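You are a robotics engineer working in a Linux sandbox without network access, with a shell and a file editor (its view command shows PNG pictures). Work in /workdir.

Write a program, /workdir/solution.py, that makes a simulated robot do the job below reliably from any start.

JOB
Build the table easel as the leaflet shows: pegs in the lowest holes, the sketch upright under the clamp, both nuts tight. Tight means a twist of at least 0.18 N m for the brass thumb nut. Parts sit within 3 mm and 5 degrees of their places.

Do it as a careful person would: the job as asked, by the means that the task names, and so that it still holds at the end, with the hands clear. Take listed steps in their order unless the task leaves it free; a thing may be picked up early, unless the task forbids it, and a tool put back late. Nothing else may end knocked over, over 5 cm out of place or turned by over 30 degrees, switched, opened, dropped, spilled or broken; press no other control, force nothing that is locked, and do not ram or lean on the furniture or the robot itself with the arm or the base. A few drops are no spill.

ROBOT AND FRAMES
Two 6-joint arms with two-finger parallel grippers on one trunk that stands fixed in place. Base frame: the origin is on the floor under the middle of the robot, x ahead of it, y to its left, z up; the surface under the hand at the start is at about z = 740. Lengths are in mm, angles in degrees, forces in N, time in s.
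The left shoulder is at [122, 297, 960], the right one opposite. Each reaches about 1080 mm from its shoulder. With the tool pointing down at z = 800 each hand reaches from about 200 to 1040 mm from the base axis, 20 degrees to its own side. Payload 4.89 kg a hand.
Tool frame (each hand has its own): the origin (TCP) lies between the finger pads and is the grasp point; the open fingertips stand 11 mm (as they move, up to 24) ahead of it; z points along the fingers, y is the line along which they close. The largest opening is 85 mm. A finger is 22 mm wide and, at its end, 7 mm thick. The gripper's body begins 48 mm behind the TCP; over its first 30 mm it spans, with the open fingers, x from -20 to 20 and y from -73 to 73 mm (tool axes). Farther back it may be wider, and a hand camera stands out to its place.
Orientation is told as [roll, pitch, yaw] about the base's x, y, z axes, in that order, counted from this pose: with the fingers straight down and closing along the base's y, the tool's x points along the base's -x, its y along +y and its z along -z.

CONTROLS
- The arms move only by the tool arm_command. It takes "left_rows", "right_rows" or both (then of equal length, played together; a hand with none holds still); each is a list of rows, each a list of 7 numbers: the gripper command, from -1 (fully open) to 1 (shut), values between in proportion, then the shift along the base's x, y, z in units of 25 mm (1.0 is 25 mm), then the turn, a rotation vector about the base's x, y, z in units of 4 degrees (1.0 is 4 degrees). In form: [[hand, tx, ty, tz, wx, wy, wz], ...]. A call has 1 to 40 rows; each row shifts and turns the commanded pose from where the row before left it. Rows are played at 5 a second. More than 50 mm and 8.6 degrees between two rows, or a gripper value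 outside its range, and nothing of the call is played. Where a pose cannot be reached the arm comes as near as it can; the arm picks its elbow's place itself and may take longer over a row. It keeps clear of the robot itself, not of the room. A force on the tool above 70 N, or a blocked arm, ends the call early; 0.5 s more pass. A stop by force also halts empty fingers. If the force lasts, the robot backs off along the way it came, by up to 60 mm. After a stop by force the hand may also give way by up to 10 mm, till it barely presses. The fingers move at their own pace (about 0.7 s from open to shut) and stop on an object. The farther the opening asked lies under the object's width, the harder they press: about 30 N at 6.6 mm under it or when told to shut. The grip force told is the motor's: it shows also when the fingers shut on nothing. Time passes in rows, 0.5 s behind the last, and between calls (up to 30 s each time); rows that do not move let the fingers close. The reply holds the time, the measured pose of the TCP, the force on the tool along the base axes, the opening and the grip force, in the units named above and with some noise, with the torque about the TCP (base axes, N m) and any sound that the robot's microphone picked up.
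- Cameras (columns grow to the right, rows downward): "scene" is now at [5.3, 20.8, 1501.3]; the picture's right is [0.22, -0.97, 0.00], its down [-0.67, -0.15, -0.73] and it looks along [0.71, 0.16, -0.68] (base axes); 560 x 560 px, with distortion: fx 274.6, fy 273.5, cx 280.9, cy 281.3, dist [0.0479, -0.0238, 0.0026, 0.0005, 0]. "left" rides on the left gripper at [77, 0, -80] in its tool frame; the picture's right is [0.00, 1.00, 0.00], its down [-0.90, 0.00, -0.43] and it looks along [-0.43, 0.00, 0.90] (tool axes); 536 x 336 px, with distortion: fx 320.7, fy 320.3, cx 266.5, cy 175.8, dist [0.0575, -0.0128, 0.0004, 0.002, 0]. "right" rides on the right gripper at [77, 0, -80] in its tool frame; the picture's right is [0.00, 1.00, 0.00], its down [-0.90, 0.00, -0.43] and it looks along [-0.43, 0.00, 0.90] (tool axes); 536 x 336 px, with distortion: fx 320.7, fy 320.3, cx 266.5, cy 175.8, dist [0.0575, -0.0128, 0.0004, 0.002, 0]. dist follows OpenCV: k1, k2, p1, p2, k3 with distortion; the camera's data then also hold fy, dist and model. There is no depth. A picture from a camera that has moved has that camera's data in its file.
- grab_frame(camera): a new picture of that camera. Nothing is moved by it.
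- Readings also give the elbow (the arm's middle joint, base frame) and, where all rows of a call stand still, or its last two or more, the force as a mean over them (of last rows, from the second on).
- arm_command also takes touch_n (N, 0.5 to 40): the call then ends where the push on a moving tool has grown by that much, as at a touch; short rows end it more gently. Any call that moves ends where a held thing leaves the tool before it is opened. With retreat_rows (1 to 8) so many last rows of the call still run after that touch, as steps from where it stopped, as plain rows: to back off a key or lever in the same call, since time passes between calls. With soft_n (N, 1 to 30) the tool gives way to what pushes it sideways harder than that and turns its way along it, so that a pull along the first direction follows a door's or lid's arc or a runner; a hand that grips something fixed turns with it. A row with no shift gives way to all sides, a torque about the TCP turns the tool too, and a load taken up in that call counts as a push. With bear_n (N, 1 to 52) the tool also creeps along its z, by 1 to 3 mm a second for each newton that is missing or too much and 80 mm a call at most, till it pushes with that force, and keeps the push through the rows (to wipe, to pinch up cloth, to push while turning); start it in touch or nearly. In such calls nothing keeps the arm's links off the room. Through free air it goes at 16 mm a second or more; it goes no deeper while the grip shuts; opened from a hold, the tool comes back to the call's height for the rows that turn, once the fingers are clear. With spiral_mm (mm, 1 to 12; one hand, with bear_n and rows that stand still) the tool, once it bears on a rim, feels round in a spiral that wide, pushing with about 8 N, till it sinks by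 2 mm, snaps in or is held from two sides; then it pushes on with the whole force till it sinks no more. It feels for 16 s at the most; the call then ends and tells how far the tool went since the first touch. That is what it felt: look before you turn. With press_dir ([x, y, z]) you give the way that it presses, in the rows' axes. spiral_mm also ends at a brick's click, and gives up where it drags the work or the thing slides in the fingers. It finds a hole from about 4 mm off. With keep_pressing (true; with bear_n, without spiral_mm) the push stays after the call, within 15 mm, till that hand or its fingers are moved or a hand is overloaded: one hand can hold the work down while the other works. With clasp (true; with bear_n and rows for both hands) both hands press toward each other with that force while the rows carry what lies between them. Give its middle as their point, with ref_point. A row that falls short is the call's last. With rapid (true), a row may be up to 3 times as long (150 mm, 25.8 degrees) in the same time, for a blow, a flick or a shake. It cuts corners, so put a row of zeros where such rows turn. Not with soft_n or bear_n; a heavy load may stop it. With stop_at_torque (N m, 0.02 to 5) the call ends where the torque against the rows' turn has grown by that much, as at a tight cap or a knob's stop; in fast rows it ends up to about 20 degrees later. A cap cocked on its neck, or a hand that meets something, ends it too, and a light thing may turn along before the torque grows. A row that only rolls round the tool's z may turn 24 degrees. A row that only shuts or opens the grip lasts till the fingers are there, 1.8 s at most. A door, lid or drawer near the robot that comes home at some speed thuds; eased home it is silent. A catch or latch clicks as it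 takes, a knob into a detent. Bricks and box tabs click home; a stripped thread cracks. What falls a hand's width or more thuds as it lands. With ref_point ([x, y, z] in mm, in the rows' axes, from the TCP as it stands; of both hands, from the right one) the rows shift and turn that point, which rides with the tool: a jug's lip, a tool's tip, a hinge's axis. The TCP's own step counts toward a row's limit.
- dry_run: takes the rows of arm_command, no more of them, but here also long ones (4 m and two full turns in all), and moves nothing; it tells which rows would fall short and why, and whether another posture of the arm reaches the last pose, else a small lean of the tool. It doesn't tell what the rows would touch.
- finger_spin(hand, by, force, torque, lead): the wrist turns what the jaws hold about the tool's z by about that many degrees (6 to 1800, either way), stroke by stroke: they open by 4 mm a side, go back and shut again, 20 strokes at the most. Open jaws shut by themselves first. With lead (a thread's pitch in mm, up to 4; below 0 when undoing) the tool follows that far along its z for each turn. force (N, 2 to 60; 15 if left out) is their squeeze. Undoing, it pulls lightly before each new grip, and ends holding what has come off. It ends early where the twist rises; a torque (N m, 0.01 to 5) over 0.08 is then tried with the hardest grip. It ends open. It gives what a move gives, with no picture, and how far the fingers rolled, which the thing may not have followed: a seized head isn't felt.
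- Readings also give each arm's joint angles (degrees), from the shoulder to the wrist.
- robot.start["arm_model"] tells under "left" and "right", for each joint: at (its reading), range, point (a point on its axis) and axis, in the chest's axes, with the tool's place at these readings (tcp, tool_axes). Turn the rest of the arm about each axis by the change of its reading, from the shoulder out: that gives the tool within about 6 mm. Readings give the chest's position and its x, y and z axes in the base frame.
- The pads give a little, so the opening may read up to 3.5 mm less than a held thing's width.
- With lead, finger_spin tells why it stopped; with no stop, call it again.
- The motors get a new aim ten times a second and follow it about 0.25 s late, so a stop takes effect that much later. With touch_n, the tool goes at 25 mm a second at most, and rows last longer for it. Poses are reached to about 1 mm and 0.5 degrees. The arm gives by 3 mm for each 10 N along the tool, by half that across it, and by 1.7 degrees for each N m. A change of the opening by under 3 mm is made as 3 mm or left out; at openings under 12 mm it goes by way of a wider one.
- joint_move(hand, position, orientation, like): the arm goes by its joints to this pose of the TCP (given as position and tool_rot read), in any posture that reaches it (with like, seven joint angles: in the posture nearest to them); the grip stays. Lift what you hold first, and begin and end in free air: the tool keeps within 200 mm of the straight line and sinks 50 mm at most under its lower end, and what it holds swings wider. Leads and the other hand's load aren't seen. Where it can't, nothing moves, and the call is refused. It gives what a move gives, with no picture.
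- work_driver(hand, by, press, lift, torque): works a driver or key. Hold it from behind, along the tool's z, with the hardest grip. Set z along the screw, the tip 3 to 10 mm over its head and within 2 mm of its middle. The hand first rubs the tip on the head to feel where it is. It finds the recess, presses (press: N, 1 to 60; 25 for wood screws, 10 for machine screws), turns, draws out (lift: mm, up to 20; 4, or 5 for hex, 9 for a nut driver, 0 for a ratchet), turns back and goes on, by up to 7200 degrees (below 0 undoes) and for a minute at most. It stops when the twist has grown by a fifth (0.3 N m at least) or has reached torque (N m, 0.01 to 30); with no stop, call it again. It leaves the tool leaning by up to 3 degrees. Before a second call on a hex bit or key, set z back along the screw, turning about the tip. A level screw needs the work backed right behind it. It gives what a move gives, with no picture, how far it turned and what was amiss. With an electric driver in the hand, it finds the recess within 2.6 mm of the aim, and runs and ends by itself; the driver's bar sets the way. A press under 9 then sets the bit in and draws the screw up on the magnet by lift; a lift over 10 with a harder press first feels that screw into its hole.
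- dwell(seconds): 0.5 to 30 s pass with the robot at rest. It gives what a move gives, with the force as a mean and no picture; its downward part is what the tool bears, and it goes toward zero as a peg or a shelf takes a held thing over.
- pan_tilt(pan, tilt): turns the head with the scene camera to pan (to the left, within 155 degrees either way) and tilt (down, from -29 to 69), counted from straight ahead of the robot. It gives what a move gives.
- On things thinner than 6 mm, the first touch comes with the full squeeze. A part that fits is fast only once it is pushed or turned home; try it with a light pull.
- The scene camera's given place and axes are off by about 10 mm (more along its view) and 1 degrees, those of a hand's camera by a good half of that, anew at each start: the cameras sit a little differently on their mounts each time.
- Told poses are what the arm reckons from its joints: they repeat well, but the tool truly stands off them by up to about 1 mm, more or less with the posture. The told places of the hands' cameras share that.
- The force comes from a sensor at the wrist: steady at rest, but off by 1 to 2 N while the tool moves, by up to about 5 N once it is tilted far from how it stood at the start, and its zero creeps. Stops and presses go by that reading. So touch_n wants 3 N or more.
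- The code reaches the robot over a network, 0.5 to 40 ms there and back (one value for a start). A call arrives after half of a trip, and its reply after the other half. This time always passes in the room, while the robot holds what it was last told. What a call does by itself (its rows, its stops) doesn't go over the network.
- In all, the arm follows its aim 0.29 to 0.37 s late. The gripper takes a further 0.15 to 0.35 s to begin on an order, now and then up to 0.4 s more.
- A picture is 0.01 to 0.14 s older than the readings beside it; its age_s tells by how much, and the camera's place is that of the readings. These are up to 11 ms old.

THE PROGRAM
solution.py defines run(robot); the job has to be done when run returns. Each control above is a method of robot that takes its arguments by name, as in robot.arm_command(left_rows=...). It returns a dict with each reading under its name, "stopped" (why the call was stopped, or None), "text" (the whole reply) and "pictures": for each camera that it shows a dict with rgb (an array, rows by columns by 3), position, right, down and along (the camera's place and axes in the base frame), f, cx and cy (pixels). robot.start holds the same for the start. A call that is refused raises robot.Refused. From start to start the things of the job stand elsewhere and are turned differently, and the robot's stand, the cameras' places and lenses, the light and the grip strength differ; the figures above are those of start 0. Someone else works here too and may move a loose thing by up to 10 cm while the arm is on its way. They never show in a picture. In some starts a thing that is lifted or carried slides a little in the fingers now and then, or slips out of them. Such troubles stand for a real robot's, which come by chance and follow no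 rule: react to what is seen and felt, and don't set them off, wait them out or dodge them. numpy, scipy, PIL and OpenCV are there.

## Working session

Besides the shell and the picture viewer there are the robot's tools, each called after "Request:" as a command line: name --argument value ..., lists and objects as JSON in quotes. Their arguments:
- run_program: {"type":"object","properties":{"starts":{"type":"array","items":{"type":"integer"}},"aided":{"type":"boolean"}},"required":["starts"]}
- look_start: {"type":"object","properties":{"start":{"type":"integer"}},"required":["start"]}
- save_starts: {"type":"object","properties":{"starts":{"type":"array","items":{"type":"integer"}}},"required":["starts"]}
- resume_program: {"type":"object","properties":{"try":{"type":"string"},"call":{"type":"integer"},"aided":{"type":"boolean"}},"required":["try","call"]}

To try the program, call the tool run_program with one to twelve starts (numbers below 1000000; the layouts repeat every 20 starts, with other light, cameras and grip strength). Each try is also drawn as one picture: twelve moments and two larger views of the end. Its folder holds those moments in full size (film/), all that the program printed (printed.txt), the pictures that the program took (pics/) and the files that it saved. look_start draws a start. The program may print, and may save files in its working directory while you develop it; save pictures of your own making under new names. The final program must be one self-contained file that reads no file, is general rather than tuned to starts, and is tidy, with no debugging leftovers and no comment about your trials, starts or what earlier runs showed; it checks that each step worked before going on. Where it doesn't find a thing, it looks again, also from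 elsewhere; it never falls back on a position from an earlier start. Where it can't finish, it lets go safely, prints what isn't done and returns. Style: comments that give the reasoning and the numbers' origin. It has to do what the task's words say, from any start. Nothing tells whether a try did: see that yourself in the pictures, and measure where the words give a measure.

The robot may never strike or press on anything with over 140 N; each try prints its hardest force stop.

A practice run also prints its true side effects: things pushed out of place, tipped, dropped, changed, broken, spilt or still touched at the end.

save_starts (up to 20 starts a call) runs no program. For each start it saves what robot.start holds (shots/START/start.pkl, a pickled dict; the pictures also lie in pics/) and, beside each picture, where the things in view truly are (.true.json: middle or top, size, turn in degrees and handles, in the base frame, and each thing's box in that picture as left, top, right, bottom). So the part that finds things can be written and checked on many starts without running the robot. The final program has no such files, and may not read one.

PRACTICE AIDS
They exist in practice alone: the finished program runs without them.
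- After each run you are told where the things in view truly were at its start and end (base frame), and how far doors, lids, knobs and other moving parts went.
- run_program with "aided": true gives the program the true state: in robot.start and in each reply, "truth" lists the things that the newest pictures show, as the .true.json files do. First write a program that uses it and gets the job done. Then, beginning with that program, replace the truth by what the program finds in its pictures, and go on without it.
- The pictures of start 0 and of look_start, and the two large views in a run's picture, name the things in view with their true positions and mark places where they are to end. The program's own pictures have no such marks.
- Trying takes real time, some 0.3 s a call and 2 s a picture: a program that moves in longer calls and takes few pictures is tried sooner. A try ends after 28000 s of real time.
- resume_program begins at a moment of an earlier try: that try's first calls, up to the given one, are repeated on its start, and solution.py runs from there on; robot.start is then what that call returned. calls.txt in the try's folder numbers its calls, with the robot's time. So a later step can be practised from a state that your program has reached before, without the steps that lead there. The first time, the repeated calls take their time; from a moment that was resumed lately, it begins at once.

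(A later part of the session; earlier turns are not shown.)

```bash
cd /workdir/dev; ls -la; wc -l p*.py x_dev.py; cat p1_geometry.py p2_shapes.py
```

```text
total 376
drwxr-xr-x 2 agent agent  4096 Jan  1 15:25 .
drwxr-xr-x 7 agent agent  4096 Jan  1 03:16 ..
-rw-r--r-- 1 agent agent  1015 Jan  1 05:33 build.py
-rw-r--r-- 1 agent agent   253 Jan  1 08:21 ed.py
-rw-r--r-- 1 agent agent   278 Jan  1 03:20 fixL.pkl
-rw-r--r-- 1 agent agent   794 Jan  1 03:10 geo.py
-rw-r--r-- 1 agent agent  3313 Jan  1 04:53 lay0.pkl
-rw-r--r-- 1 agent agent  3345 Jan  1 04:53 lay1.pkl
-rw-r--r-- 1 agent agent  3313 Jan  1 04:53 lay10.pkl
-rw-r--r-- 1 agent agent  3345 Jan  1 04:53 lay11.pkl
-rw-r--r-- 1 agent agent  3329 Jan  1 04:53 lay12.pkl
-rw-r--r-- 1 agent agent  3361 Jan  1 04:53 lay13.pkl
-rw-r--r-- 1 agent agent  3278 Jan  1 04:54 lay14.pkl
-rw-r--r-- 1 agent agent  3329 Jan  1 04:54 lay15.pkl
-rw-r--r-- 1 agent agent  3262 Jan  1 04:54 lay16.pkl
-rw-r--r-- 1 agent agent  3345 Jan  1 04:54 lay17.pkl
-rw-r--r-- 1 agent agent  3345 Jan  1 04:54 lay18.pkl
-rw-r--r-- 1 agent agent  3313 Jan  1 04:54 lay19.pkl
-rw-r--r-- 1 agent agent  3297 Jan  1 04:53 lay2.pkl
-rw-r--r-- 1 agent agent  3278 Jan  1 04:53 lay3.pkl
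-rw-r--r-- 1 agent agent  3361 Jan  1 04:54 lay4.pkl
-rw-r--r-- 1 agent agent  3246 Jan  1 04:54 lay5.pkl
-rw-r--r-- 1 agent agent  3377 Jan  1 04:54 lay6.pkl
-rw-r--r-- 1 agent agent  3297 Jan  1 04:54 lay7.pkl
-rw-r--r-- 1 agent agent  3297 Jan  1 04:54 lay8.pkl
-rw-r--r-- 1 agent agent  3313 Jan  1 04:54 lay9.pkl
-rw-r--r-- 1 agent agent  1622 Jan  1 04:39 layouts.py
-rwxr-xr-x 1 agent agent   313 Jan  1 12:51 lg.sh
-rw-r--r-- 1 agent agent  1366 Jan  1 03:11 lib0.py
-rw-r--r-- 1 agent agent   638 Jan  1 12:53 lp.py
-rw-r--r-- 1 agent agent   897 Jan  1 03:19 m1.py
-rw-r--r-- 1 agent agent  2054 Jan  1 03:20 m2.py
-rw-r--r-- 1 agent agent  2361 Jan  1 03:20 m3.py
-rw-r--r-- 1 agent agent   958 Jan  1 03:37 m4.py
-rw-r--r-- 1 agent agent  1874 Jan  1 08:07 m5.py
-rw-r--r-- 1 agent agent  3375 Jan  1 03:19 meas.py
-rw-r--r-- 1 agent agent   862 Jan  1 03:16 mont.py
-rw-r--r-- 1 agent agent   802 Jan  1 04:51 offline.py
-rw-r--r-- 1 agent agent  1638 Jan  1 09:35 p1_geometry.py
-rw-r--r-- 1 agent agent  4605 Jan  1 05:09 p2_shapes.py
-rw-r--r-- 1 agent agent  6333 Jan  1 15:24 p3_parts.py
-rw-r--r-- 1 agent agent  7779 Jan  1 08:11 p4_fit.py
-rw-r--r-- 1 agent agent 10452 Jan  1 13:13 p5_arm.py
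-rw-r--r-- 1 agent agent  8387 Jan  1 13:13 p6_room.py
-rw-r--r-- 1 agent agent 11456 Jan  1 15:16 p7_sight.py
-rw-r--r-- 1 agent agent 12381 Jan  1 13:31 p8_hands.py
-rw-r--r-- 1 agent agent 32408 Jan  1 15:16 p9_job.py
-rw-r--r-- 1 agent agent   572 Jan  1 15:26 t_br.py
-rw-r--r-- 1 agent agent   968 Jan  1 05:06 t_brass.py
-rw-r--r-- 1 agent agent  1028 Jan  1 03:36 t_cal.py
-rw-r--r-- 1 agent agent  1541 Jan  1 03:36 t_cal2.py
-rw-r--r-- 1 agent agent  1774 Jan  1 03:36 t_cal3.py
-rw-r--r-- 1 agent agent  1513 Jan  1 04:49 t_col.py
-rw-r--r-- 1 agent agent   767 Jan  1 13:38 t_dbg.py
-rw-r--r-- 1 agent agent  2334 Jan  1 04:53 t_find.py
-rw-r--r-- 1 agent agent   777 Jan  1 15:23 t_hand.py
-rw-r--r-- 1 agent agent   671 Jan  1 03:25 t_ik.py
-rw-r--r-- 1 agent agent   766 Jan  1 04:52 t_lab.py
-rw-r--r-- 1 agent agent  1590 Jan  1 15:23 t_peg.py
-rw-r--r-- 1 agent agent  2530 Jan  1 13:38 t_plan.py
-rw-r--r-- 1 agent agent   531 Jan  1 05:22 t_reach.py
-rw-r--r-- 1 agent agent   353 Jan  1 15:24 t_st.py
-rw-r--r-- 1 agent agent  2814 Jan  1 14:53 t_survey.py
-rw-r--r-- 1 agent agent  1472 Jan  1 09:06 vw.py
-rw-r--r-- 1 agent agent  2043 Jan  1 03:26 x1.py
-rw-r--r-- 1 agent agent  2008 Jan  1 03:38 x2.py
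-rw-r--r-- 1 agent agent  2591 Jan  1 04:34 x3.py
-rw-r--r-- 1 agent agent   924 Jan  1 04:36 x4.py
-rw-r--r-- 1 agent agent   917 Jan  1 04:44 x5.py
-rw-r--r-- 1 agent agent  5164 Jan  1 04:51 x_common.py
-rw-r--r-- 1 agent agent  2483 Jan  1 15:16 x_dev.py
-rw-r--r-- 1 agent agent   251 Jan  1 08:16 y1.py
-rw-r--r-- 1 agent agent  1095 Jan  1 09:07 y2.py
   83 p1_geometry.py
   96 p2_shapes.py
  159 p3_parts.py
  151 p4_fit.py
  205 p5_arm.py
  171 p6_room.py
  210 p7_sight.py
  226 p8_hands.py
  572 p9_job.py
   33 x_dev.py
 1906 total
import collections
import copy
import functools
import itertools

import cv2
import numpy as np
from scipy import ndimage
from scipy.spatial.distance import cdist
from scipy.spatial.transform import Rotation

# ---------------------------------------------------------------------------
# Poses: 4 x 4 matrices, lengths in mm, angles in degrees.
# ---------------------------------------------------------------------------
X, Y, Z = np.eye(3)
inv = np.linalg.inv


def unit(v):
    v = np.asarray(v, float)
    return v / np.linalg.norm(v, axis=-1, keepdims=True)


def shift(x=0.0, y=0.0, z=0.0):
    T = np.eye(4)
    T[:3, 3] = x, y, z
    return T


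def turn(rotvec):
    T = np.eye(4)
    T[:3, :3] = cv2.Rodrigues(np.radians(np.asarray(rotvec, float)))[0]
    return T


def rx(a):
    return turn(X * a)


def ry(a):
    return turn(Y * a)


def rz(a):
    return turn(Z * a)


def apply(T, points):
    return np.asarray(points, float) @ T[:3, :3].T + T[:3, 3]


def rotvec_of(T):
    return Rotation.from_matrix(T[:3, :3]).as_rotvec(degrees=True)


def twist(v):
    """The pose that shifts by v[:3] and turns by the rotation vector v[3:]."""
    T = turn(v[3:])
    T[:3, 3] = v[:3]
    return T


def untwist(T):
    return np.r_[T[:3, 3], rotvec_of(T)]


def moved(T, offset):
    """T shifted along the base's axes."""
    return shift(*offset) @ T


def gap(A, B):
    """Distance and angle between two poses."""
    d = untwist(inv(A) @ B)
    return np.linalg.norm(d[:3]), np.linalg.norm(d[3:])


def heading(v):
    return np.degrees(np.arctan2(v[1], v[0]))


def wrap(angle):
    return (angle + 180.0) % 360.0 - 180.0


# ---------------------------------------------------------------------------
# Shapes: the edges by which a thing is seen, and the solids by which it hides
# other things and stands in the hand's way.
# ---------------------------------------------------------------------------
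class Shape:
    def __init__(self):
        self.samples = []   # point, tangent, normals of the two faces at the edge
        self.rounds = []    # cylinders and cones, whose outline depends on the viewpoint
        self.solids = []    # (pose, half sizes) of boxes

    def edge(self, a, b, n1, n2=None, step=4.0):
        a, b = np.asarray(a, float), np.asarray(b, float)
        length = np.linalg.norm(b - a)
        n = max(3, int(length / step))
        inset = min(1.5, 0.2 * length) / length     # corners blur into the next edge
        for t in np.linspace(inset, 1 - inset, n):
            self.samples.append(np.r_[a + t * (b - a), (b - a) / length, n1, n1 if n2 is None else n2])

    def box(self, size, pose, skip=()):
        """A box; skip names faces or pairs of faces ("-z", "+y+z") that show no edges."""
        half = np.asarray(size, float) / 2
        self.solids.append((pose, half))
        for i, j in ((0, 1), (0, 2), (1, 2)):
            k = 3 - i - j
            for si, sj in itertools.product((-1, 1), repeat=2):
                fi, fj = "-+"[si > 0] + "xyz"[i], "-+"[sj > 0] + "xyz"[j]
                if fi in skip or fj in skip or fi + fj in skip:
                    continue
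                ends = np.zeros((2, 3))
                ends[:, i], ends[:, j], ends[:, k] = si * half[i], sj * half[j], (-half[k], half[k])
                self.edge(*apply(pose, ends), si * pose[:3, i], sj * pose[:3, j])

    def rim(self, pose, width, depth):
        """The rim of a square hole in the face whose outward normal is the pose's z."""
        corners = apply(pose, np.array([[-1, -1, 0], [1, -1, 0], [1, 1, 0], [-1, 1, 0]]) * [width / 2, depth / 2, 0])
        for a, b in zip(corners, np.roll(corners, -1, 0)):
            self.edge(a, b, pose[:3, 2], step=2.0)

    def ring(self, pose, diameter, outer=False):
        """A round edge in the face whose outward normal is the pose's z."""
        for a in np.linspace(0, 2 * np.pi, int(np.clip(1.6 * diameter, 16, 56)), endpoint=False):
            out = pose[:3, :3] @ [np.cos(a), np.sin(a), 0]
            n = pose[:3, 2]
            self.samples.append(np.r_[pose[:3, 3] + out * diameter / 2, np.cross(n, out), n, out if outer else n])

    def round(self, pose, z0, z1, d0, d1=None):
        """The side of a cylinder or cone along the pose's z."""
        d1 = d0 if d1 is None else d1
        self.rounds.append((pose, z0, z1, d0 / 2, d1 / 2))

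    def seen_from(self, eye):
        """Edge points and tangents that face an eye given in the shape's frame."""
        if not isinstance(self.samples, np.ndarray):
            self.samples = np.array(self.samples).reshape(-1, 12)
        s = self.samples
        to_eye = unit(eye - s[:, :3])
        s = s[np.maximum((s[:, 6:9] * to_eye).sum(1), (s[:, 9:12] * to_eye).sum(1)) > 0.12]
        rows = [s[:, :6]]
        for pose, z0, z1, r0, r1 in self.rounds:
            e = apply(inv(pose), eye)
            dist = np.hypot(e[0], e[1])
            r_eye = r0 + (r1 - r0) * (e[2] - z0) / (z1 - z0)
            if dist < 1.2 * abs(r_eye) + 0.2 * abs(e[2] - z0):
                continue
            t = np.linspace(0.1, 0.9, max(4, int((z1 - z0) / 2)))[:, None]
            for side in (-1, 1):
                a = np.arctan2(e[1], e[0]) + side * np.arccos(r_eye / dist)
                p0, p1 = apply(pose, [[r * np.cos(a), r * np.sin(a), z] for r, z in ((r0, z0), (r1, z1))])
                rows.append(np.c_[p0 + t * (p1 - p0), np.tile(unit(p1 - p0), (len(t), 1))])
        rows = np.vstack(rows)
        return rows[:, :3], rows[:, 3:]


def hidden(points, eye, solids, grow=-0.3):
    """Which points lie behind one of the boxes, seen from the eye."""
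    out = np.zeros(len(points), bool)
    for pose, half in solids:
        back = inv(pose)
        p, e = apply(back, points), apply(back, eye)
        d = e - p
        d[np.abs(d) < 1e-9] = 1e-9
        t0, t1 = (-half - grow - p) / d, (half + grow - p) / d
        near, far = np.minimum(t0, t1).max(1), np.maximum(t0, t1).min(1)
        out |= (near < far) & (far > 0) & (near < 1)
    return out


def placed(shape, pose):
    """The shape's solids at a pose."""
    return [(pose @ p, half) for p, half in shape.solids]


def corners(pose, half):
    return apply(pose, list(itertools.product(*[(-h, h) for h in half])))
```

```bash
cd /workdir/dev; cat p3_parts.py p4_fit.py
```

```text
# ---------------------------------------------------------------------------
# The kit. Sizes were measured on the parts; places follow the leaflet.
# In each part's frame x runs along the easel's width, -y is the front and z is up.
# ---------------------------------------------------------------------------
SPAN = 60.0             # the uprights stand this far to each side of the middle
PLATE = 19.8            # the top of the base's plate, which stands on low feet
SOCKET_DEPTH = 36.0
POST = 235.0            # an upright's wood; its stud goes on to STUD_TIP
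STUD_TIP = 257.0
LOW_HOLE = 68.0         # the lowest of three peg holes, 35 mm apart
BOARD = 12.0            # thickness of ledge, clamp and rail
LEDGE_Z = LOW_HOLE + 7  # the ledge lies on the pegs' 14 mm heads
CANVAS = np.array([178.0, 16.0, 127.0])
SOCKETS = shift(0, 28.6, 57.3) @ rx(-10)            # top of the base's block, leaning back
FEET = SOCKETS @ shift(0, 0, -SOCKET_DEPTH)         # the sockets' floors
# A socket is 0.5 mm wider than its upright, which therefore sags back by 0.8 degrees more.
EASEL = FEET @ shift(0, 0, SOCKET_DEPTH / 2) @ rx(-0.8) @ shift(0, 0, -SOCKET_DEPTH / 2)
RECESS = shift(82, -50, PLATE)
FLIP = rx(180)
ROUND = ("peg", "washer", "nut", "cup")
SEATS = {                                           # where the block keeps its small parts
    "nut": [shift(60, -28, 20), shift(60, 28, 20)],
    "washer": [shift(-70, -24, 28), shift(-15, -24, 28)],
    "peg": [shift(-70, 24, 4), shift(-15, 24, 4)],
}


def base_shape():
    s = Shape()
    s.box((240, 160, 17), shift(0, 0, PLATE - 8.5))
    s.solids.append((shift(0, 0, 1.5), np.array([110.0, 70.0, 1.5])))
    s.box((190, 38, 44), SOCKETS @ shift(0, 0, -22), skip=("-z",))
    for side in (-1, 1):
        s.rim(SOCKETS @ shift(side * SPAN), 22.5, 16.5)
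    s.ring(RECESS, 44.4)
    return s


def upright_shape():
    s = Shape()
    s.box((22, 16, POST - 8), shift(0, 0, POST / 2), skip=("-z", "+z"))
    for z, up in ((0, -1), (POST, 1)):      # the ends have chamfers 2 mm wide and 4 mm high
        for side in (-1, 1):
            s.edge((-11, 8 * side, z - 4 * up), (11, 8 * side, z - 4 * up), side * Y, unit((0, 2 * side, up)), step=2)
            s.edge((11 * side, -8, z - 4 * up), (11 * side, 8, z - 4 * up), side * X, unit((2 * side, 0, up)), step=2)
            s.edge((-9, 6 * side, z), (9, 6 * side, z), up * Z, unit((0, 2 * side, up)), step=2)
            s.edge((9 * side, -6, z), (9 * side, 6, z), up * Z, unit((2 * side, 0, up)), step=2)
        s.solids.append((shift(0, 0, z - 2 * up), np.array([9.0, 6.0, 2.0])))
    for k in range(3):
        for side in (-1, 1):
            s.ring(shift(0, 8 * side, LOW_HOLE + 35 * k) @ rx(-90 * side), 8.2)
    s.round(shift(), POST, STUD_TIP - 1, 5.8)
    s.ring(shift(0, 0, STUD_TIP), 3.9, outer=True)      # the flat on the stud's chamfered tip
    s.solids.append((shift(0, 0, (POST + STUD_TIP) / 2 - 1), np.array([2.0, 2.0, 11.5])))
    return s


def slider_shape(length):
    """Ledge or clamp; the origin is on the board's underside, between the square holes."""
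    s = Shape()
    for side in (-1, 1):
        s.rim(shift(side * SPAN, 0, BOARD), 23, 17)
        s.rim(shift(side * SPAN) @ FLIP, 23, 17)
    if length == 200:       # the ledge: one lip, on top at the front
        s.box((length, 50, BOARD), shift(0, -9, 6), skip=("-y+z",))
        s.box((length, 3.8, 5.4), shift(0, -32, 14.7), skip=("-z",))
    else:                   # the clamp: two lips underneath
        s.box((length, 50, BOARD), shift(0, -9, 6), skip=("-y-z", "+y-z"))
        for y in (-32, 14):
            s.box((length, 3.8, 5.4), shift(0, y, -2.7), skip=("+z",))
    return s


def rail_shape():
    s = Shape()
    s.box((170, 24, BOARD), shift(0, 0, 6))
    for side in (-1, 1):
        s.ring(shift(side * SPAN, 0, BOARD), 7.9)
        s.ring(shift(side * SPAN) @ FLIP, 7.9)
    return s


def turned_shape(*sections, bore=None):
    """A round part from (z0, z1, d0, d1) sections; its solids are the inscribed boxes."""
    s = Shape()
    for z0, z1, d0, d1 in sections:
        if z1 - z0 > 3:
            s.round(shift(), z0, z1, d0, d1)
        s.ring(shift(0, 0, z0) @ FLIP, d0, outer=True)
        s.ring(shift(0, 0, z1), d1, outer=True)
        for a in (0, 30, 60):
            s.solids.append((shift(0, 0, (z0 + z1) / 2) @ rz(a), np.array([0.35 * d0, 0.35 * d0, (z1 - z0) / 2])))
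    if bore:
        s.ring(shift(0, 0, sections[0][0]) @ FLIP, bore)
        s.ring(shift(0, 0, sections[-1][1]), bore)
    return s


def peg_shape():
    """The origin is at the tip of the 16 mm pin, which tapers over its first 2 mm."""
    s = turned_shape((1.7, 16, 7.7, 7.7), (16.4, 47.7, 13.7, 13.7))
    s.solids.append((shift(0, 0, 1), np.array([1.8, 1.8, 1.0])))
    return s


def cup_shape():
    """The polished wall mirrors the table, so only the rim is a dependable edge."""
    s = Shape()
    s.ring(shift(0, 0, 49.3), 48.0, outer=True)
    s.ring(shift(0, 0, 49.6), 45.0)
    for a in (0, 30, 60):
        s.solids.append((shift(0, 0, 24) @ rz(a), np.array([16.0, 16.0, 24.0])))
    return s


def plain_shape(size, lift=0.0):
    s = Shape()
    s.box(size, shift(0, 0, lift + size[2] / 2))
    return s


def leaflet_shape():
    """A card that leans back by 32 degrees, and the foot plate behind it."""
    s = Shape()
    s.box((425, 2, 312), rx(-32) @ shift(0, 1, 156), skip=("+y",))
    s.solids.append((shift(0, 75, 2), np.array([212.0, 75.0, 2.0])))
    return s


def block_shape():
    """The small parts' block, with a ridge under each washer."""
    s = plain_shape((200, 100, 20))
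    s.solids += [(seat @ shift(0, 0, -4), np.array([5.0, 18.0, 4.0])) for seat in SEATS["washer"]]
    return s


def holder_shape():
    s = plain_shape((120, 70, 8))
    s.solids.append((shift(0, 0, 15), np.array([60.0, 16.0, 15.0])))
    return s


SHAPES = {
    "base": base_shape(),
    "upright": upright_shape(),
    "peg": peg_shape(),
    "ledge": slider_shape(200),
    "canvas": plain_shape(CANVAS),
    "clamp": slider_shape(164),
    "rail": rail_shape(),
    "washer": turned_shape((0, 2, 21, 21), bore=6.4),
    "nut": turned_shape((0, 4.5, 14, 14), (4.5, 15, 25.8, 25), bore=6.2),
    "cup": cup_shape(),
    "block": block_shape(),
    "holder": holder_shape(),
    "leaflet": leaflet_shape(),
}


# ---------------------------------------------------------------------------
# Pictures, and fitting a shape's edges to them.
# ---------------------------------------------------------------------------
class View:
    """A hand camera's picture, with its lens and its pose."""

    def __init__(self, picture, arm):
        self.rgb = np.asarray(picture["rgb"])
        self.size = np.array(self.rgb.shape[1::-1])
        self.f = np.array([picture["f"], picture.get("fy", picture["f"])])
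        self.c = np.array([picture["cx"], picture["cy"]])
        self.dist = np.asarray(picture.get("dist", np.zeros(5)), float)
        self.arm, self.tool, self.width = arm, arm.pose, arm.width
        self.load = []      # the boxes of what the hand held, once that is measured
        self.hang()
        # Brightness and two colour differences. Colour weighs double: it tells things
        # apart, while brightness also steps at shadows.
        r, g, b = np.moveaxis(cv2.GaussianBlur(self.rgb.astype(np.float32), (0, 0), 0.6), 2, 0)
        self.tones = np.dstack([(r + g + b) / 3, r - g, 0.5 * (r + g) - b])

    def hang(self):
        """Set the pose by the arm's camera mount, and mark the pixels that show the fingers.
        The camera's told place strays from the told TCP by about 2 mm, whichever way the
        hand is turned. The fingers go by the TCP, so the camera is hung on that."""
        self.pose = self.tool @ self.arm.mount
        self.blind = self.covered([(self.tool @ T, half) for T, half in finger_boxes(self.width)], 3)

    def covered(self, solids, border):
        """The pixels that the boxes cover, with a border."""
        mask = np.zeros(self.rgb.shape[:2], np.uint8)
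        for solid in solids:
            points = apply(inv(self.pose), corners(*solid))
            if points[:, 2].min() > 10:
                cv2.fillConvexPoly(mask, cv2.convexHull(self.pixels(points).astype(np.int32)), 1)
        return cv2.dilate(mask, np.ones((2 * border + 1,) * 2, np.uint8)) > 0

    def tints(self):
        """Logarithms of red over green, blue over green and green. A camera's colour cast
        and gain only add a constant to each."""
        r, g, b = np.moveaxis(np.log(cv2.GaussianBlur(self.rgb.astype(np.float32), (0, 0), 0.8) + 4), 2, 0)
        return np.dstack([r - g, b - g, g])

    def pixels(self, in_camera):
        x, y = (in_camera[:, :2] / np.maximum(in_camera[:, 2:], 1.0)).T
        k1, k2, p1, p2, k3 = self.dist
        r2 = np.minimum(x * x + y * y, 2.5)
        radial = 1 + r2 * (k1 + r2 * (k2 + r2 * k3))
        return np.c_[x * radial + 2 * p1 * x * y + p2 * (r2 + 2 * x * x),
                     y * radial + p1 * (r2 + 2 * y * y) + 2 * p2 * x * y] * self.f + self.c

    def project(self, points):
        return self.pixels(apply(inv(self.pose), np.reshape(points, (-1, 3))))

    def shows(self, uv, border=3):
        ok = ((uv > border) & (uv < self.size - 1 - border)).all(1)
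        ok[ok] = ~self.blind[uv[ok, 1].round().astype(int), uv[ok, 0].round().astype(int)]
        return ok

    def rays(self, uv):
        lens = np.array([[self.f[0], 0, self.c[0]], [0, self.f[1], self.c[1]], [0, 0, 1]])
        p = cv2.undistortPoints(np.reshape(uv, (-1, 1, 2)).astype(float), lens, self.dist).reshape(-1, 2)
        return unit(np.c_[p, np.ones(len(p))] @ self.pose[:3, :3].T)

    def at_height(self, uv, z):
        rays = self.rays(uv)
        return self.pose[:3, 3] + rays * ((z - self.pose[2, 3]) / rays[:, 2:])

    def steps(self, uv, normal, reach):
        """The steepness of the picture along each normal, every half pixel."""
        offsets = np.arange(-reach - 1, reach + 1.01, 0.5)
        tangent = normal[:, ::-1] * [-1, 1]
        profile = 0
        for side in (-1.2, 0, 1.2):
            grid = (uv + side * tangent)[:, None] + offsets[:, None] * normal[:, None]
            profile = profile + cv2.remap(self.tones, grid.astype(np.float32), None, cv2.INTER_CUBIC,
                                          borderMode=cv2.BORDER_REPLICATE) / 3
        return offsets[2:-2], np.linalg.norm(profile[:, 4:] - profile[:, :-4], axis=2) / 2


class Trace:
    """The edge points of one shape in one picture, each with the steps found near it."""
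    FAINT = 2.5     # grey levels a pixel: wood grain and the cameras' noise stay under this

    def __init__(self, view, shape, in_camera, screens=()):
        self.view = view
        eye = inv(in_camera)[:3, 3]
        points, tangents = shape.seen_from(eye)
        cam = apply(in_camera, points)
        uv = view.pixels(cam)
        along = view.pixels(apply(in_camera, points + 0.5 * tangents)) - uv
        keep = (cam[:, 2] > 30) & view.shows(uv) & (np.linalg.norm(along, axis=1) * cam[:, 2] > 0.15 * view.f[0])
        keep[keep] = ~hidden(points[keep], eye, shape.solids)
        keep[keep] = ~hidden(apply(view.pose, cam[keep]), view.pose[:3, 3], [*screens, *view.load], 0.8)
        self.points, self.uv = points[keep], uv[keep]
        self.normal = unit(along[keep])[:, ::-1] * [-1, 1]

    def search(self, reach):
        """Keep the three steepest steps within reach of each point."""
        self.found = np.full((len(self.uv), 3), 1e3)
        self.steep = np.zeros((len(self.uv), 3))
        if len(self.uv):
            offsets, s = self.view.steps(self.uv, self.normal, reach)
            a, b, c = s[:, :-2], s[:, 1:-1], s[:, 2:]
            peaks = np.where((b >= a) & (b > c) & (b > self.FAINT), b, 0)
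            where = offsets[1:-1] + 0.25 * (a - c) / np.minimum(a - 2 * b + c, -1e-6)
            best = np.argsort(-peaks, 1)[:, :3]
            self.steep = np.take_along_axis(peaks, best, 1)
            self.found = np.where(self.steep > 0, np.take_along_axis(where, best, 1), 1e3)
        return self

    def across(self, in_camera):
        return ((self.view.pixels(apply(in_camera, self.points)) - self.uv) * self.normal).sum(1)

    def match(self, across, scale):
        """Each point's distance to its likeliest step, and a weight that discounts strays."""
        miss = self.found - across[:, None]
        weight = self.steep / (self.steep + 8) / (1 + (miss / scale) ** 2) ** 2
        best = weight.argmax(1)[:, None]
        return np.take_along_axis(miss, best, 1)[:, 0], np.take_along_axis(weight, best, 1)[:, 0]


def adjust(sightings, poses, sigma, reaches=(8, 4, 2.5)):
    """Fit parameters so that shapes meet the edges in pictures.

    sightings: (view, shape, screens) each; poses(x): each shape's pose in its
    camera's frame; sigma: how far each parameter may be off beforehand.
    Returns the parameters and the last traces with their misses.
    """
    sigma = np.asarray(sigma, float)
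    x = np.zeros(len(sigma))
    for reach in reaches:
        traces = [Trace(view, shape, T, screens).search(reach)
                  for (view, shape, screens), T in zip(sightings, poses(x))]

        def across(at):
            return [t.across(T) for t, T in zip(traces, poses(at))]

        start, x0 = np.concatenate(across(x)), x.copy()
        slope = np.array([(np.concatenate(across(x + 0.01 * e)) - start) / 0.01 for e in np.eye(len(x))]).T
        cuts = np.cumsum([len(t.uv) for t in traces])[:-1]
        for scale in np.geomspace(0.8 * reach, 0.25 * reach, 6):
            now = np.split(start + slope @ (x - x0), cuts)
            miss, weight = map(np.concatenate, zip(*[t.match(a, scale) for t, a in zip(traces, now)]))
            # Neighbouring points share their errors, so each counts as good to 1 px only.
            normal = slope.T @ (slope * weight[:, None]) + np.diag(sigma ** -2)
            x = x + np.linalg.solve(normal, slope.T @ (weight * miss) - x / sigma ** 2)
    for t, a in zip(traces, across(x)):
        t.miss = t.match(a, 1.0)[0]
    return x, traces
```

```bash
cd /workdir/dev; cat p5_arm.py p6_room.py
```

```text
# ---------------------------------------------------------------------------
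# One arm: its kinematics, the room it takes, and its moves.
# ---------------------------------------------------------------------------
DOWN = np.diag([-1.0, 1.0, -1.0, 1.0])      # the tool at roll = pitch = yaw = 0
CAMERA = shift(77, 0, -80)                  # the hand camera's mount in the tool frame
CAMERA[:3, :3] = np.array([Y, unit((-0.903, 0, -0.43)), unit((-0.43, 0, 0.903))]).T


class Trouble(Exception):
    """A step did not work out; the text says how."""


def tip_reach(width):
    """How far the fingertips stand ahead of the TCP: 11 mm open, 24 mm nearly shut,
    swinging on 57 mm links in between."""
    return 24 - 57 + np.sqrt(57 ** 2 - (width / 2 - 6.3) ** 2)


def finger_boxes(width):
    """Pad, finger and knuckle on each side, as boxes in the tool frame."""
    tip, y = tip_reach(width), width / 2
    return [(shift(0, side * (y + dy), tip + dz), np.array(half)) for side in (-1, 1)
            for dy, dz, half in ((3.7, -19, (11, 3.7, 19)), (10, -22, (8, 4, 17)), (16, -53, (18, 16, 18)))]


def pad_shape(width):
    """The edges of the finger pads' inner faces, short of their rounded corners."""
    s, tip = Shape(), tip_reach(width)
    for side in (-1, 1):
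        y = side * (width / 2 + 0.1)
        for x in (-11, 11):
            s.edge((x, y, tip - 32), (x, y, tip - 4), -side * Y, step=1.5)
        s.edge((-8, y, tip), (8, y, tip), -side * Y, step=1.5)
        s.edge((11, y + side * 1.0, tip - 1.2), (11, y + side * 6.2, tip - 1.2), X, step=0.5)
    return s


@functools.lru_cache(maxsize=64)
def hand_balls(width):
    """The gripper as balls (x, y, z, radius) in the tool frame."""
    tip, y = tip_reach(width), width / 2
    balls = [(0, 0, -68, 22), (0, 0, -108, 40), (0, 0, -140, 42), (0, 0, -185, 42),   # body and flange
             (-42, 0, -88, 17), (-42, 0, -106, 17), (55, 0, -100, 10), (81, 0, -89, 20)]  # boxes, camera
    for side in (-1, 1):
        balls += [(x, side * (y + 3.5), tip - back, 3.5) for x in (-7.5, 0, 7.5) for back in (3.5, 12, 22)]
        balls += [(0, side * (y + 8), tip - 14, 7), (0, side * (y + 8), tip - 26, 8), (0, side * 25, -68, 21)]
        for x in (-7, 7):
            balls += [(x, side * (y + 14), tip - 46, 12), (x, side * (38 + 0.28 * width), -50 - 0.1 * width, 12),
                      (x, side * (46 + 0.17 * width), -66 - 0.12 * width, 12)]
    return np.array(balls)


def between(A, B, step=25.0, angle=7.0, spin=0):
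    """Poses from A (left out) to B: the TCP goes straight, the tool's axis swings the short
    way, and the tool rolls about that axis, by spin whole turns more than it must."""
    axis = np.cross(A[:3, 2], B[:3, 2])
    swing = np.degrees(np.arctan2(np.linalg.norm(axis), A[:3, 2] @ B[:3, 2]))
    axis = axis / (np.linalg.norm(axis) + 1e-12)
    roll = heading((inv(turn(axis * swing) @ A) @ B)[:3, 0]) + 360 * spin
    n = max(1, int(np.ceil(max(np.linalg.norm(B[:3, 3] - A[:3, 3]) / step, np.hypot(swing, roll) / angle))))
    poses = []
    for t in np.arange(1, n + 1) / n:
        T = turn(axis * swing * t) @ A @ rz(roll * t)
        T[:3, 3] = (1 - t) * A[:3, 3] + t * B[:3, 3]
        poses.append(T)
    return poses


def angle_about(axis, a, b):
    a, b = a - axis * (a @ axis), b - axis * (b @ axis)
    return np.degrees(np.arctan2(axis @ np.cross(a, b), a @ b))


class Arm:
    def __init__(self, robot, side):
        self.robot, self.side = robot, side
        self.sign = 1 if side == "left" else -1
        model = robot.start["arm_model"][side]
        chest = shift(*robot.start["chest position"])
        chest[:3, :3] = np.array(robot.start["chest axes"]).T
        used = [0, 1, 3, 4, 5, 6]       # the model's third joint is a fixed dummy
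        self.at = np.array(model["at"])[used]
        self.range = np.array(model["range"])[used]
        self.points = apply(chest, np.array(model["point"])[used])
        self.axes = unit(np.array(model["axis"])[used] @ chest[:3, :3].T)
        self.tool = shift(*model["tcp"])
        self.tool[:3, :3] = np.array(model["tool_axes"]).T
        self.tool = chest @ self.tool
        self.mount = CAMERA             # the camera's pose in the tool frame, until it is measured
        self.teal = None                # the tints of the table top in this camera
        self.opening = 85.0             # as asked for
        self.rest = shift(470, 460 * self.sign, 1160) @ DOWN    # where it waits, clear of the work
        self.load = self.hold = None    # the thing in the fingers, and how it was taken
        self.gripped = None             # its pose in the tool frame, going by the grip alone
        self.lost = False               # whether it has slipped out
        self.way_out = None             # in close quarters: the pose to back straight out to
        self.read(robot.start)
        self.aim = self.pose

    def read(self, reply):
        self.reply = reply
        heard(self)  #DEV
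        self.pose = Rotation.from_euler("xyz", reply[self.side + "_tool_rot"], degrees=True).as_rotvec(degrees=True)
        self.pose = shift(*reply[self.side + "_position"]) @ turn(self.pose) @ DOWN
        self.force = np.array(reply.get(self.side + "_mean force", reply[self.side + "_contact_force"]), float)
        self.torque = np.array(reply[self.side + "_ft_torque"], float)
        self.width = float(reply[self.side + "_width"])
        self.squeeze = float(reply[self.side + "_gripper_force"])
        return reply

    def posture(self, T):
        """Joint angles for a tool pose, with the elbow and wrist bent as at the start, and
        the points along the arm; None where the pose is out of reach."""
        up, lift, _, _, cross, roll = self.axes
        p = self.points
        wrist0 = p[5] + roll * ((p[4] - p[5]) @ roll)       # where the last two axes meet
        wrist = apply(T @ inv(self.tool), wrist0)
        offset, out = (wrist0 - p[0]) @ lift, (wrist - p[0])[:2]
        if np.linalg.norm(out) < abs(offset) + 80:
            return None
        pan = (heading(out) + np.degrees(np.arccos(offset / np.linalg.norm(out))) - heading(lift)) * up[2]
        swivel = shift(*p[0]) @ turn(up * pan) @ shift(*-p[0])
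        T, wrist = inv(swivel) @ T, apply(inv(swivel), wrist)
        z0, z = self.tool[:3, 2], T[:3, 2]
        if abs(z @ lift) > 0.94:        # within 20 degrees of the wrist's singular pose
            return None
        pitch = angle_about(lift, np.cross(lift, z0), np.cross(lift, z))
        tilt = turn(lift * pitch)
        bend = angle_about(cross, z0, tilt[:3, :3].T @ z)
        spin = angle_about(roll, self.tool[:3, 0], (tilt @ turn(cross * bend))[:3, :3].T @ T[:3, 0])
        fore_end = wrist + apply(tilt, p[3] - wrist0)
        upper, fore, span = (v - lift * (v @ lift) for v in (p[2] - p[1], p[3] - p[2], fore_end - p[1]))
        a, b, c = (np.linalg.norm(v) for v in (upper, fore, span))
        if not abs(a - b) < c < a + b:
            return None
        elbow = np.degrees(np.arccos((c * c - a * a - b * b) / (2 * a * b))) - angle_about(lift, upper, fore)
        shoulder = angle_about(lift, upper + apply(turn(lift * elbow), fore), span)
        change = np.array([pan, shoulder, elbow, (pitch - shoulder - elbow) * (self.axes[3] @ lift), bend, spin])
        middle = self.range.mean(1)
        q = middle + wrap(self.at + change - middle)
        knee = p[1] + apply(turn(lift * shoulder), p[2] - p[1])
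        chain = [knee + lift * ((p[3] - p[2]) @ lift), fore_end, wrist + apply(tilt, p[4] - wrist0), wrist]
        return q, apply(swivel, chain)

    def slack(self, q):
        """Degrees left to the nearest joint stop. A straight elbow counts as one from 12
        degrees before: there the model's 6 mm of doubt matter."""
        return min((q - self.range[:, 0] - [0, 0, 10, 0, 0, 0]).min(), (self.range[:, 1] - q).min())

    def balls(self, T, width, chain):
        """Hand, wrist and forearm as balls in the base frame."""
        hand = hand_balls(width)
        links = [np.c_[np.linspace(a, b, n), np.full(n, 52.0)]
                 for a, b, n in zip(chain, chain[1:], (8, 3, 3))]
        return np.vstack([np.c_[apply(T, hand[:, :3]), hand[:, 3]]] + links)

    def rows(self, poses):
        rows, last = [], self.aim
        for T in poses:
            rows.append([1 - self.opening / 42.5, *(T[:3, 3] - last[:3, 3]) / 25, *rotvec_of(T @ inv(last)) / 4])
            last = T
        return [[float(v) for v in row] for row in rows]

    def play(self, poses, **options):
        """Run through the poses; returns why the arm stopped early, or None."""
        for i in range(0, len(poses), 40):
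            chunk = poses[i:i + 40]
            reply = self.read(self.robot.arm_command(**{self.side + "_rows": self.rows(chunk)}, **options))
            self.aim = chunk[-1]
            # A push bends the arm by up to 0.3 mm a newton; any more is a shortfall.
            off, askew = gap(self.aim, self.pose)
            short = off > 6 + 0.35 * np.linalg.norm(self.force) or askew > 4
            if reply["stopped"] or short or "bear_n" in options:
                self.aim = self.pose
            if self.load and "left the tool" in str(reply["stopped"]):
                self.lost = True
                raise Trouble("the %s has slipped out of the fingers" % self.load.kind)
            if reply["stopped"] or (short and "bear_n" not in options):
                return reply["stopped"] or "the arm fell short"
        return None

    def line(self, T, step=25.0, rest=0, **options):
        """Go straight to T, then stand for some rows, which gives a mean force."""
        return self.play(between(self.aim, T, step) + [T] * rest, **options)

    def settle(self, T):
        """Go to T and take out the millimetre by which the arm stops off its aim."""
        aim = T
        for _ in range(4):
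            stopped = self.line(aim, 5, rest=1)
            miss = T[:3, 3] - self.pose[:3, 3]
            if stopped or not 0.3 < np.linalg.norm(miss) < 3:
                break
            aim = moved(aim, miss)
        return stopped

    def jaws(self, opening):
        self.opening = float(np.clip(opening, 0, 85))
        self.play([self.aim] * 3)

    def look(self):
        return keep(View(self.robot.grab_frame(camera=self.side)["pictures"][self.side], self))  #DEV
        return View(self.robot.grab_frame(camera=self.side)["pictures"][self.side], self)


# ---------------------------------------------------------------------------
# What stands where, and ways for an arm between those things.
# ---------------------------------------------------------------------------
class Thing:
    def __init__(self, kind, pose, shape=None):
        self.kind, self.pose = kind, pose
        self.shape = shape or SHAPES[kind]
        self.held = None        # its pose in the tool frame while it is carried
        self.place = None       # its pose in the base's frame once it is built in

    def solids(self):
        return placed(self.shape, self.pose)

    def hull(self):
        """Points on its solids' edges, in its own frame, at most 15 mm apart."""
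        points = []
        for pose, half in self.shape.solids:
            grid = [np.linspace(-h, h, 2 + int(h / 7.5)) for h in half]
            cloud = np.array(list(itertools.product(*grid)))
            points.append(apply(pose, cloud[(np.abs(cloud) > half - 1e-6).sum(1) >= 2]))
        return np.vstack(points)

    def outline(self):
        return np.vstack([corners(*solid) for solid in self.solids()])

    def middle(self):
        return (self.outline().min(0) + self.outline().max(0)) / 2

    def footprint(self, border=0):
        centre, size, angle = cv2.minAreaRect(self.outline()[:, :2].astype(np.float32))
        return centre, (size[0] + 2 * border, size[1] + 2 * border), angle


class Obstacles:
    """Boxes, balls and the table top, for measuring how near an arm comes to them."""

    def __init__(self, solids, balls, table):
        solids = solids + [(shift(0, 0, table - 100), np.array([2000.0, 2000.0, 100.0]))]
        back = np.array([inv(pose) for pose, _ in solids])
        self.axes, self.origins = back[:, :3, :3].reshape(-1, 3).T, back[:, :3, 3].ravel()
        self.half = np.ravel([half for _, half in solids])
        self.balls = np.reshape(balls, (-1, 4))

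    def gaps(self, balls):
        out = (np.abs(balls[:, :3] @ self.axes + self.origins) - self.half).reshape(len(balls), -1, 3)
        to_boxes = np.sqrt((np.maximum(out, 0) ** 2).sum(2).min(1))
        to_balls = (cdist(balls[:, :3], self.balls[:, :3]) - self.balls[:, 3]).min(1, initial=np.inf)
        return np.minimum(to_boxes, to_balls) - balls[:, 3]


class Room:
    def __init__(self, robot):
        self.arms = [Arm(robot, "left"), Arm(robot, "right")]
        self.table = 740.0      # as the task tells it, until the cameras have measured it
        self.top = None         # the table top's outline
        self.things = []

    def other(self, arm):
        return self.arms[arm is self.arms[0]]

    def solids(self, but=()):
        """The boxes of all things; those in a hand are first moved to where it is now."""
        for arm in self.arms:
            if arm.load:
                arm.load.pose = arm.pose @ arm.load.held
        return [s for t in self.things if t not in but for s in t.solids()]

    def obstacles(self, arm, but=(), other_at=None):
        """All that is in an arm's way, with the other arm where it is, or at the given poses."""
        other, balls = self.other(arm), []
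        for pose in other_at or [other.pose]:
            posture = other.posture(pose)
            if posture:     # with 6 mm for the doubt in the arms' model
                balls += [b + [0, 0, 0, 6] for b in other.balls(pose, other.width, posture[1]) if b[3] > 7.5]
        return Obstacles(self.solids([arm.load, *but]), balls, self.table)

    def room_along(self, arm, poses, obstacles, width=None, load=None, close=False, enough=-np.inf):
        """The least clearance along the poses; -inf where the arm cannot follow them.
        load: points that ride along, in the tool frame. close: the fingertips are meant to
        come near and their place is well known, so their clearance counts four times."""
        least, last = np.inf, None
        for T in poses:
            posture = arm.posture(T)
            if posture is None or arm.slack(posture[0]) < 3:
                return -np.inf
            if last is not None and np.abs(posture[0] - last).max() > 60:     # across a joint's stop
                return -np.inf
            last = posture[0]
            balls = arm.balls(T, max(arm.width, arm.opening) if width is None else width, posture[1])
            if load is not None:
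                balls = np.vstack([balls, np.c_[apply(T, load), np.zeros(len(load))]])
            least = min(least, (obstacles.gaps(balls) * np.where(close & (balls[:, 3] < 9), 4, 1)).min())
            if least < enough:
                break
        return least

    def route(self, arm, goal, but=(), start=None):
        """Poses that lead to the goal clear of everything: straight if that is free, else
        lifted, else by way of the open air in front of the arm's shoulder."""
        start = arm.aim if start is None else start
        obstacles = self.obstacles(arm, but)
        load = None if arm.load is None else apply(arm.load.held, arm.load.hull())
        ends = [self.room_along(arm, [T], obstacles, load=load) for T in (start, goal)]
        if ends[1] <= 0:
            return None

        def raised(T):
            return [T, T @ shift(0, 0, -70)] + [moved(T, (0, 0, dz)) for dz in (60, 130, 210, 300) if T[2, 3] + dz < self.table + 520]

        hubs = [None]
        for x, y, z in ((520, 250, 400), (520, 0, 420), (480, 380, 250), (650, 250, 480), (400, 200, 300)):
            for T in (start, goal, DOWN):
                hubs.append(T.copy())
                hubs[-1][:3, 3] = x, arm.sign * y, self.table + z
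        ways = [[T for T in (start, a, hub, b, goal) if T is not None]
                for a in raised(start) for b in raised(goal) for hub in hubs]
        ways.sort(key=lambda w: np.linalg.norm(np.diff([T[:3, 3] for T in w], axis=0), axis=1).sum() + 150 * len(w))
        legs = {}

        def leg(A, B, margin):
            """25 mm is kept in the open; next to an end, nearly what the end itself has."""
            for T, room in zip((start, goal), ends):
                if np.allclose(A, T) or np.allclose(B, T):
                    margin = min(margin, room - 2)
            key = A.tobytes(), B.tobytes(), margin
            if key not in legs:
                legs[key] = [] if np.allclose(A, B) else None
                for spin in (0, 1, -1) if legs[key] is None else ():
                    poses = between(A, B, 20, 6, spin)
                    if self.room_along(arm, [A] + poses, obstacles, load=load, enough=margin) >= margin:
                        legs[key] = between(A, B, 40, 8, spin)
                        break
            return legs[key]

        for margin in (25, 10):
            for way in ways:
                poses = []
                for A, B in zip(way, way[1:]):
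                    part = leg(A, B, margin)
                    if part is None:
                        break
                    poses += part + part[-1:]       # a row's rest keeps the corner from being cut
                else:
                    return poses or [goal]
        return None

    def guard_allows(self, arm, poses, busy):
        """Whether the robot's own guard, which keeps the arms wider apart than their shapes
        need, lets one arm go through the poses and then the other through the busy ones."""
        other = self.other(arm)
        poses = [moved(poses[0], (0, 150 * arm.sign, 150))] + poses
        reply = arm.robot.dry_run(**{arm.side + "_rows": arm.rows(poses + poses[-1:] * len(busy)),
                                     other.side + "_rows": other.rows([other.aim] * len(poses) + busy)})
        log("  guard", reply["text"][:150])  #DEV
        return not any(key.endswith("would fall short") for key in reply)

    def travel(self, arm, goal, but=()):
        poses = self.route(arm, goal, but)
        if poses is None:
            raise Trouble("no free way for the %s arm" % arm.side)
        stopped = arm.play(poses)
        if stopped:
            raise Trouble("the %s arm stopped on its way: %s" % (arm.side, stopped))
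        # A stop or a press leaves the robot's own aim unknown by some mm. In free air the
        # pose shows it again, to the 1 mm and 0.5 degrees within which poses are reached.
        off, askew = gap(arm.aim, arm.pose)
        log("  arrived", off, askew)  #DEV
        if off > 1.2 or askew > 0.5:
            arm.aim = arm.pose
```

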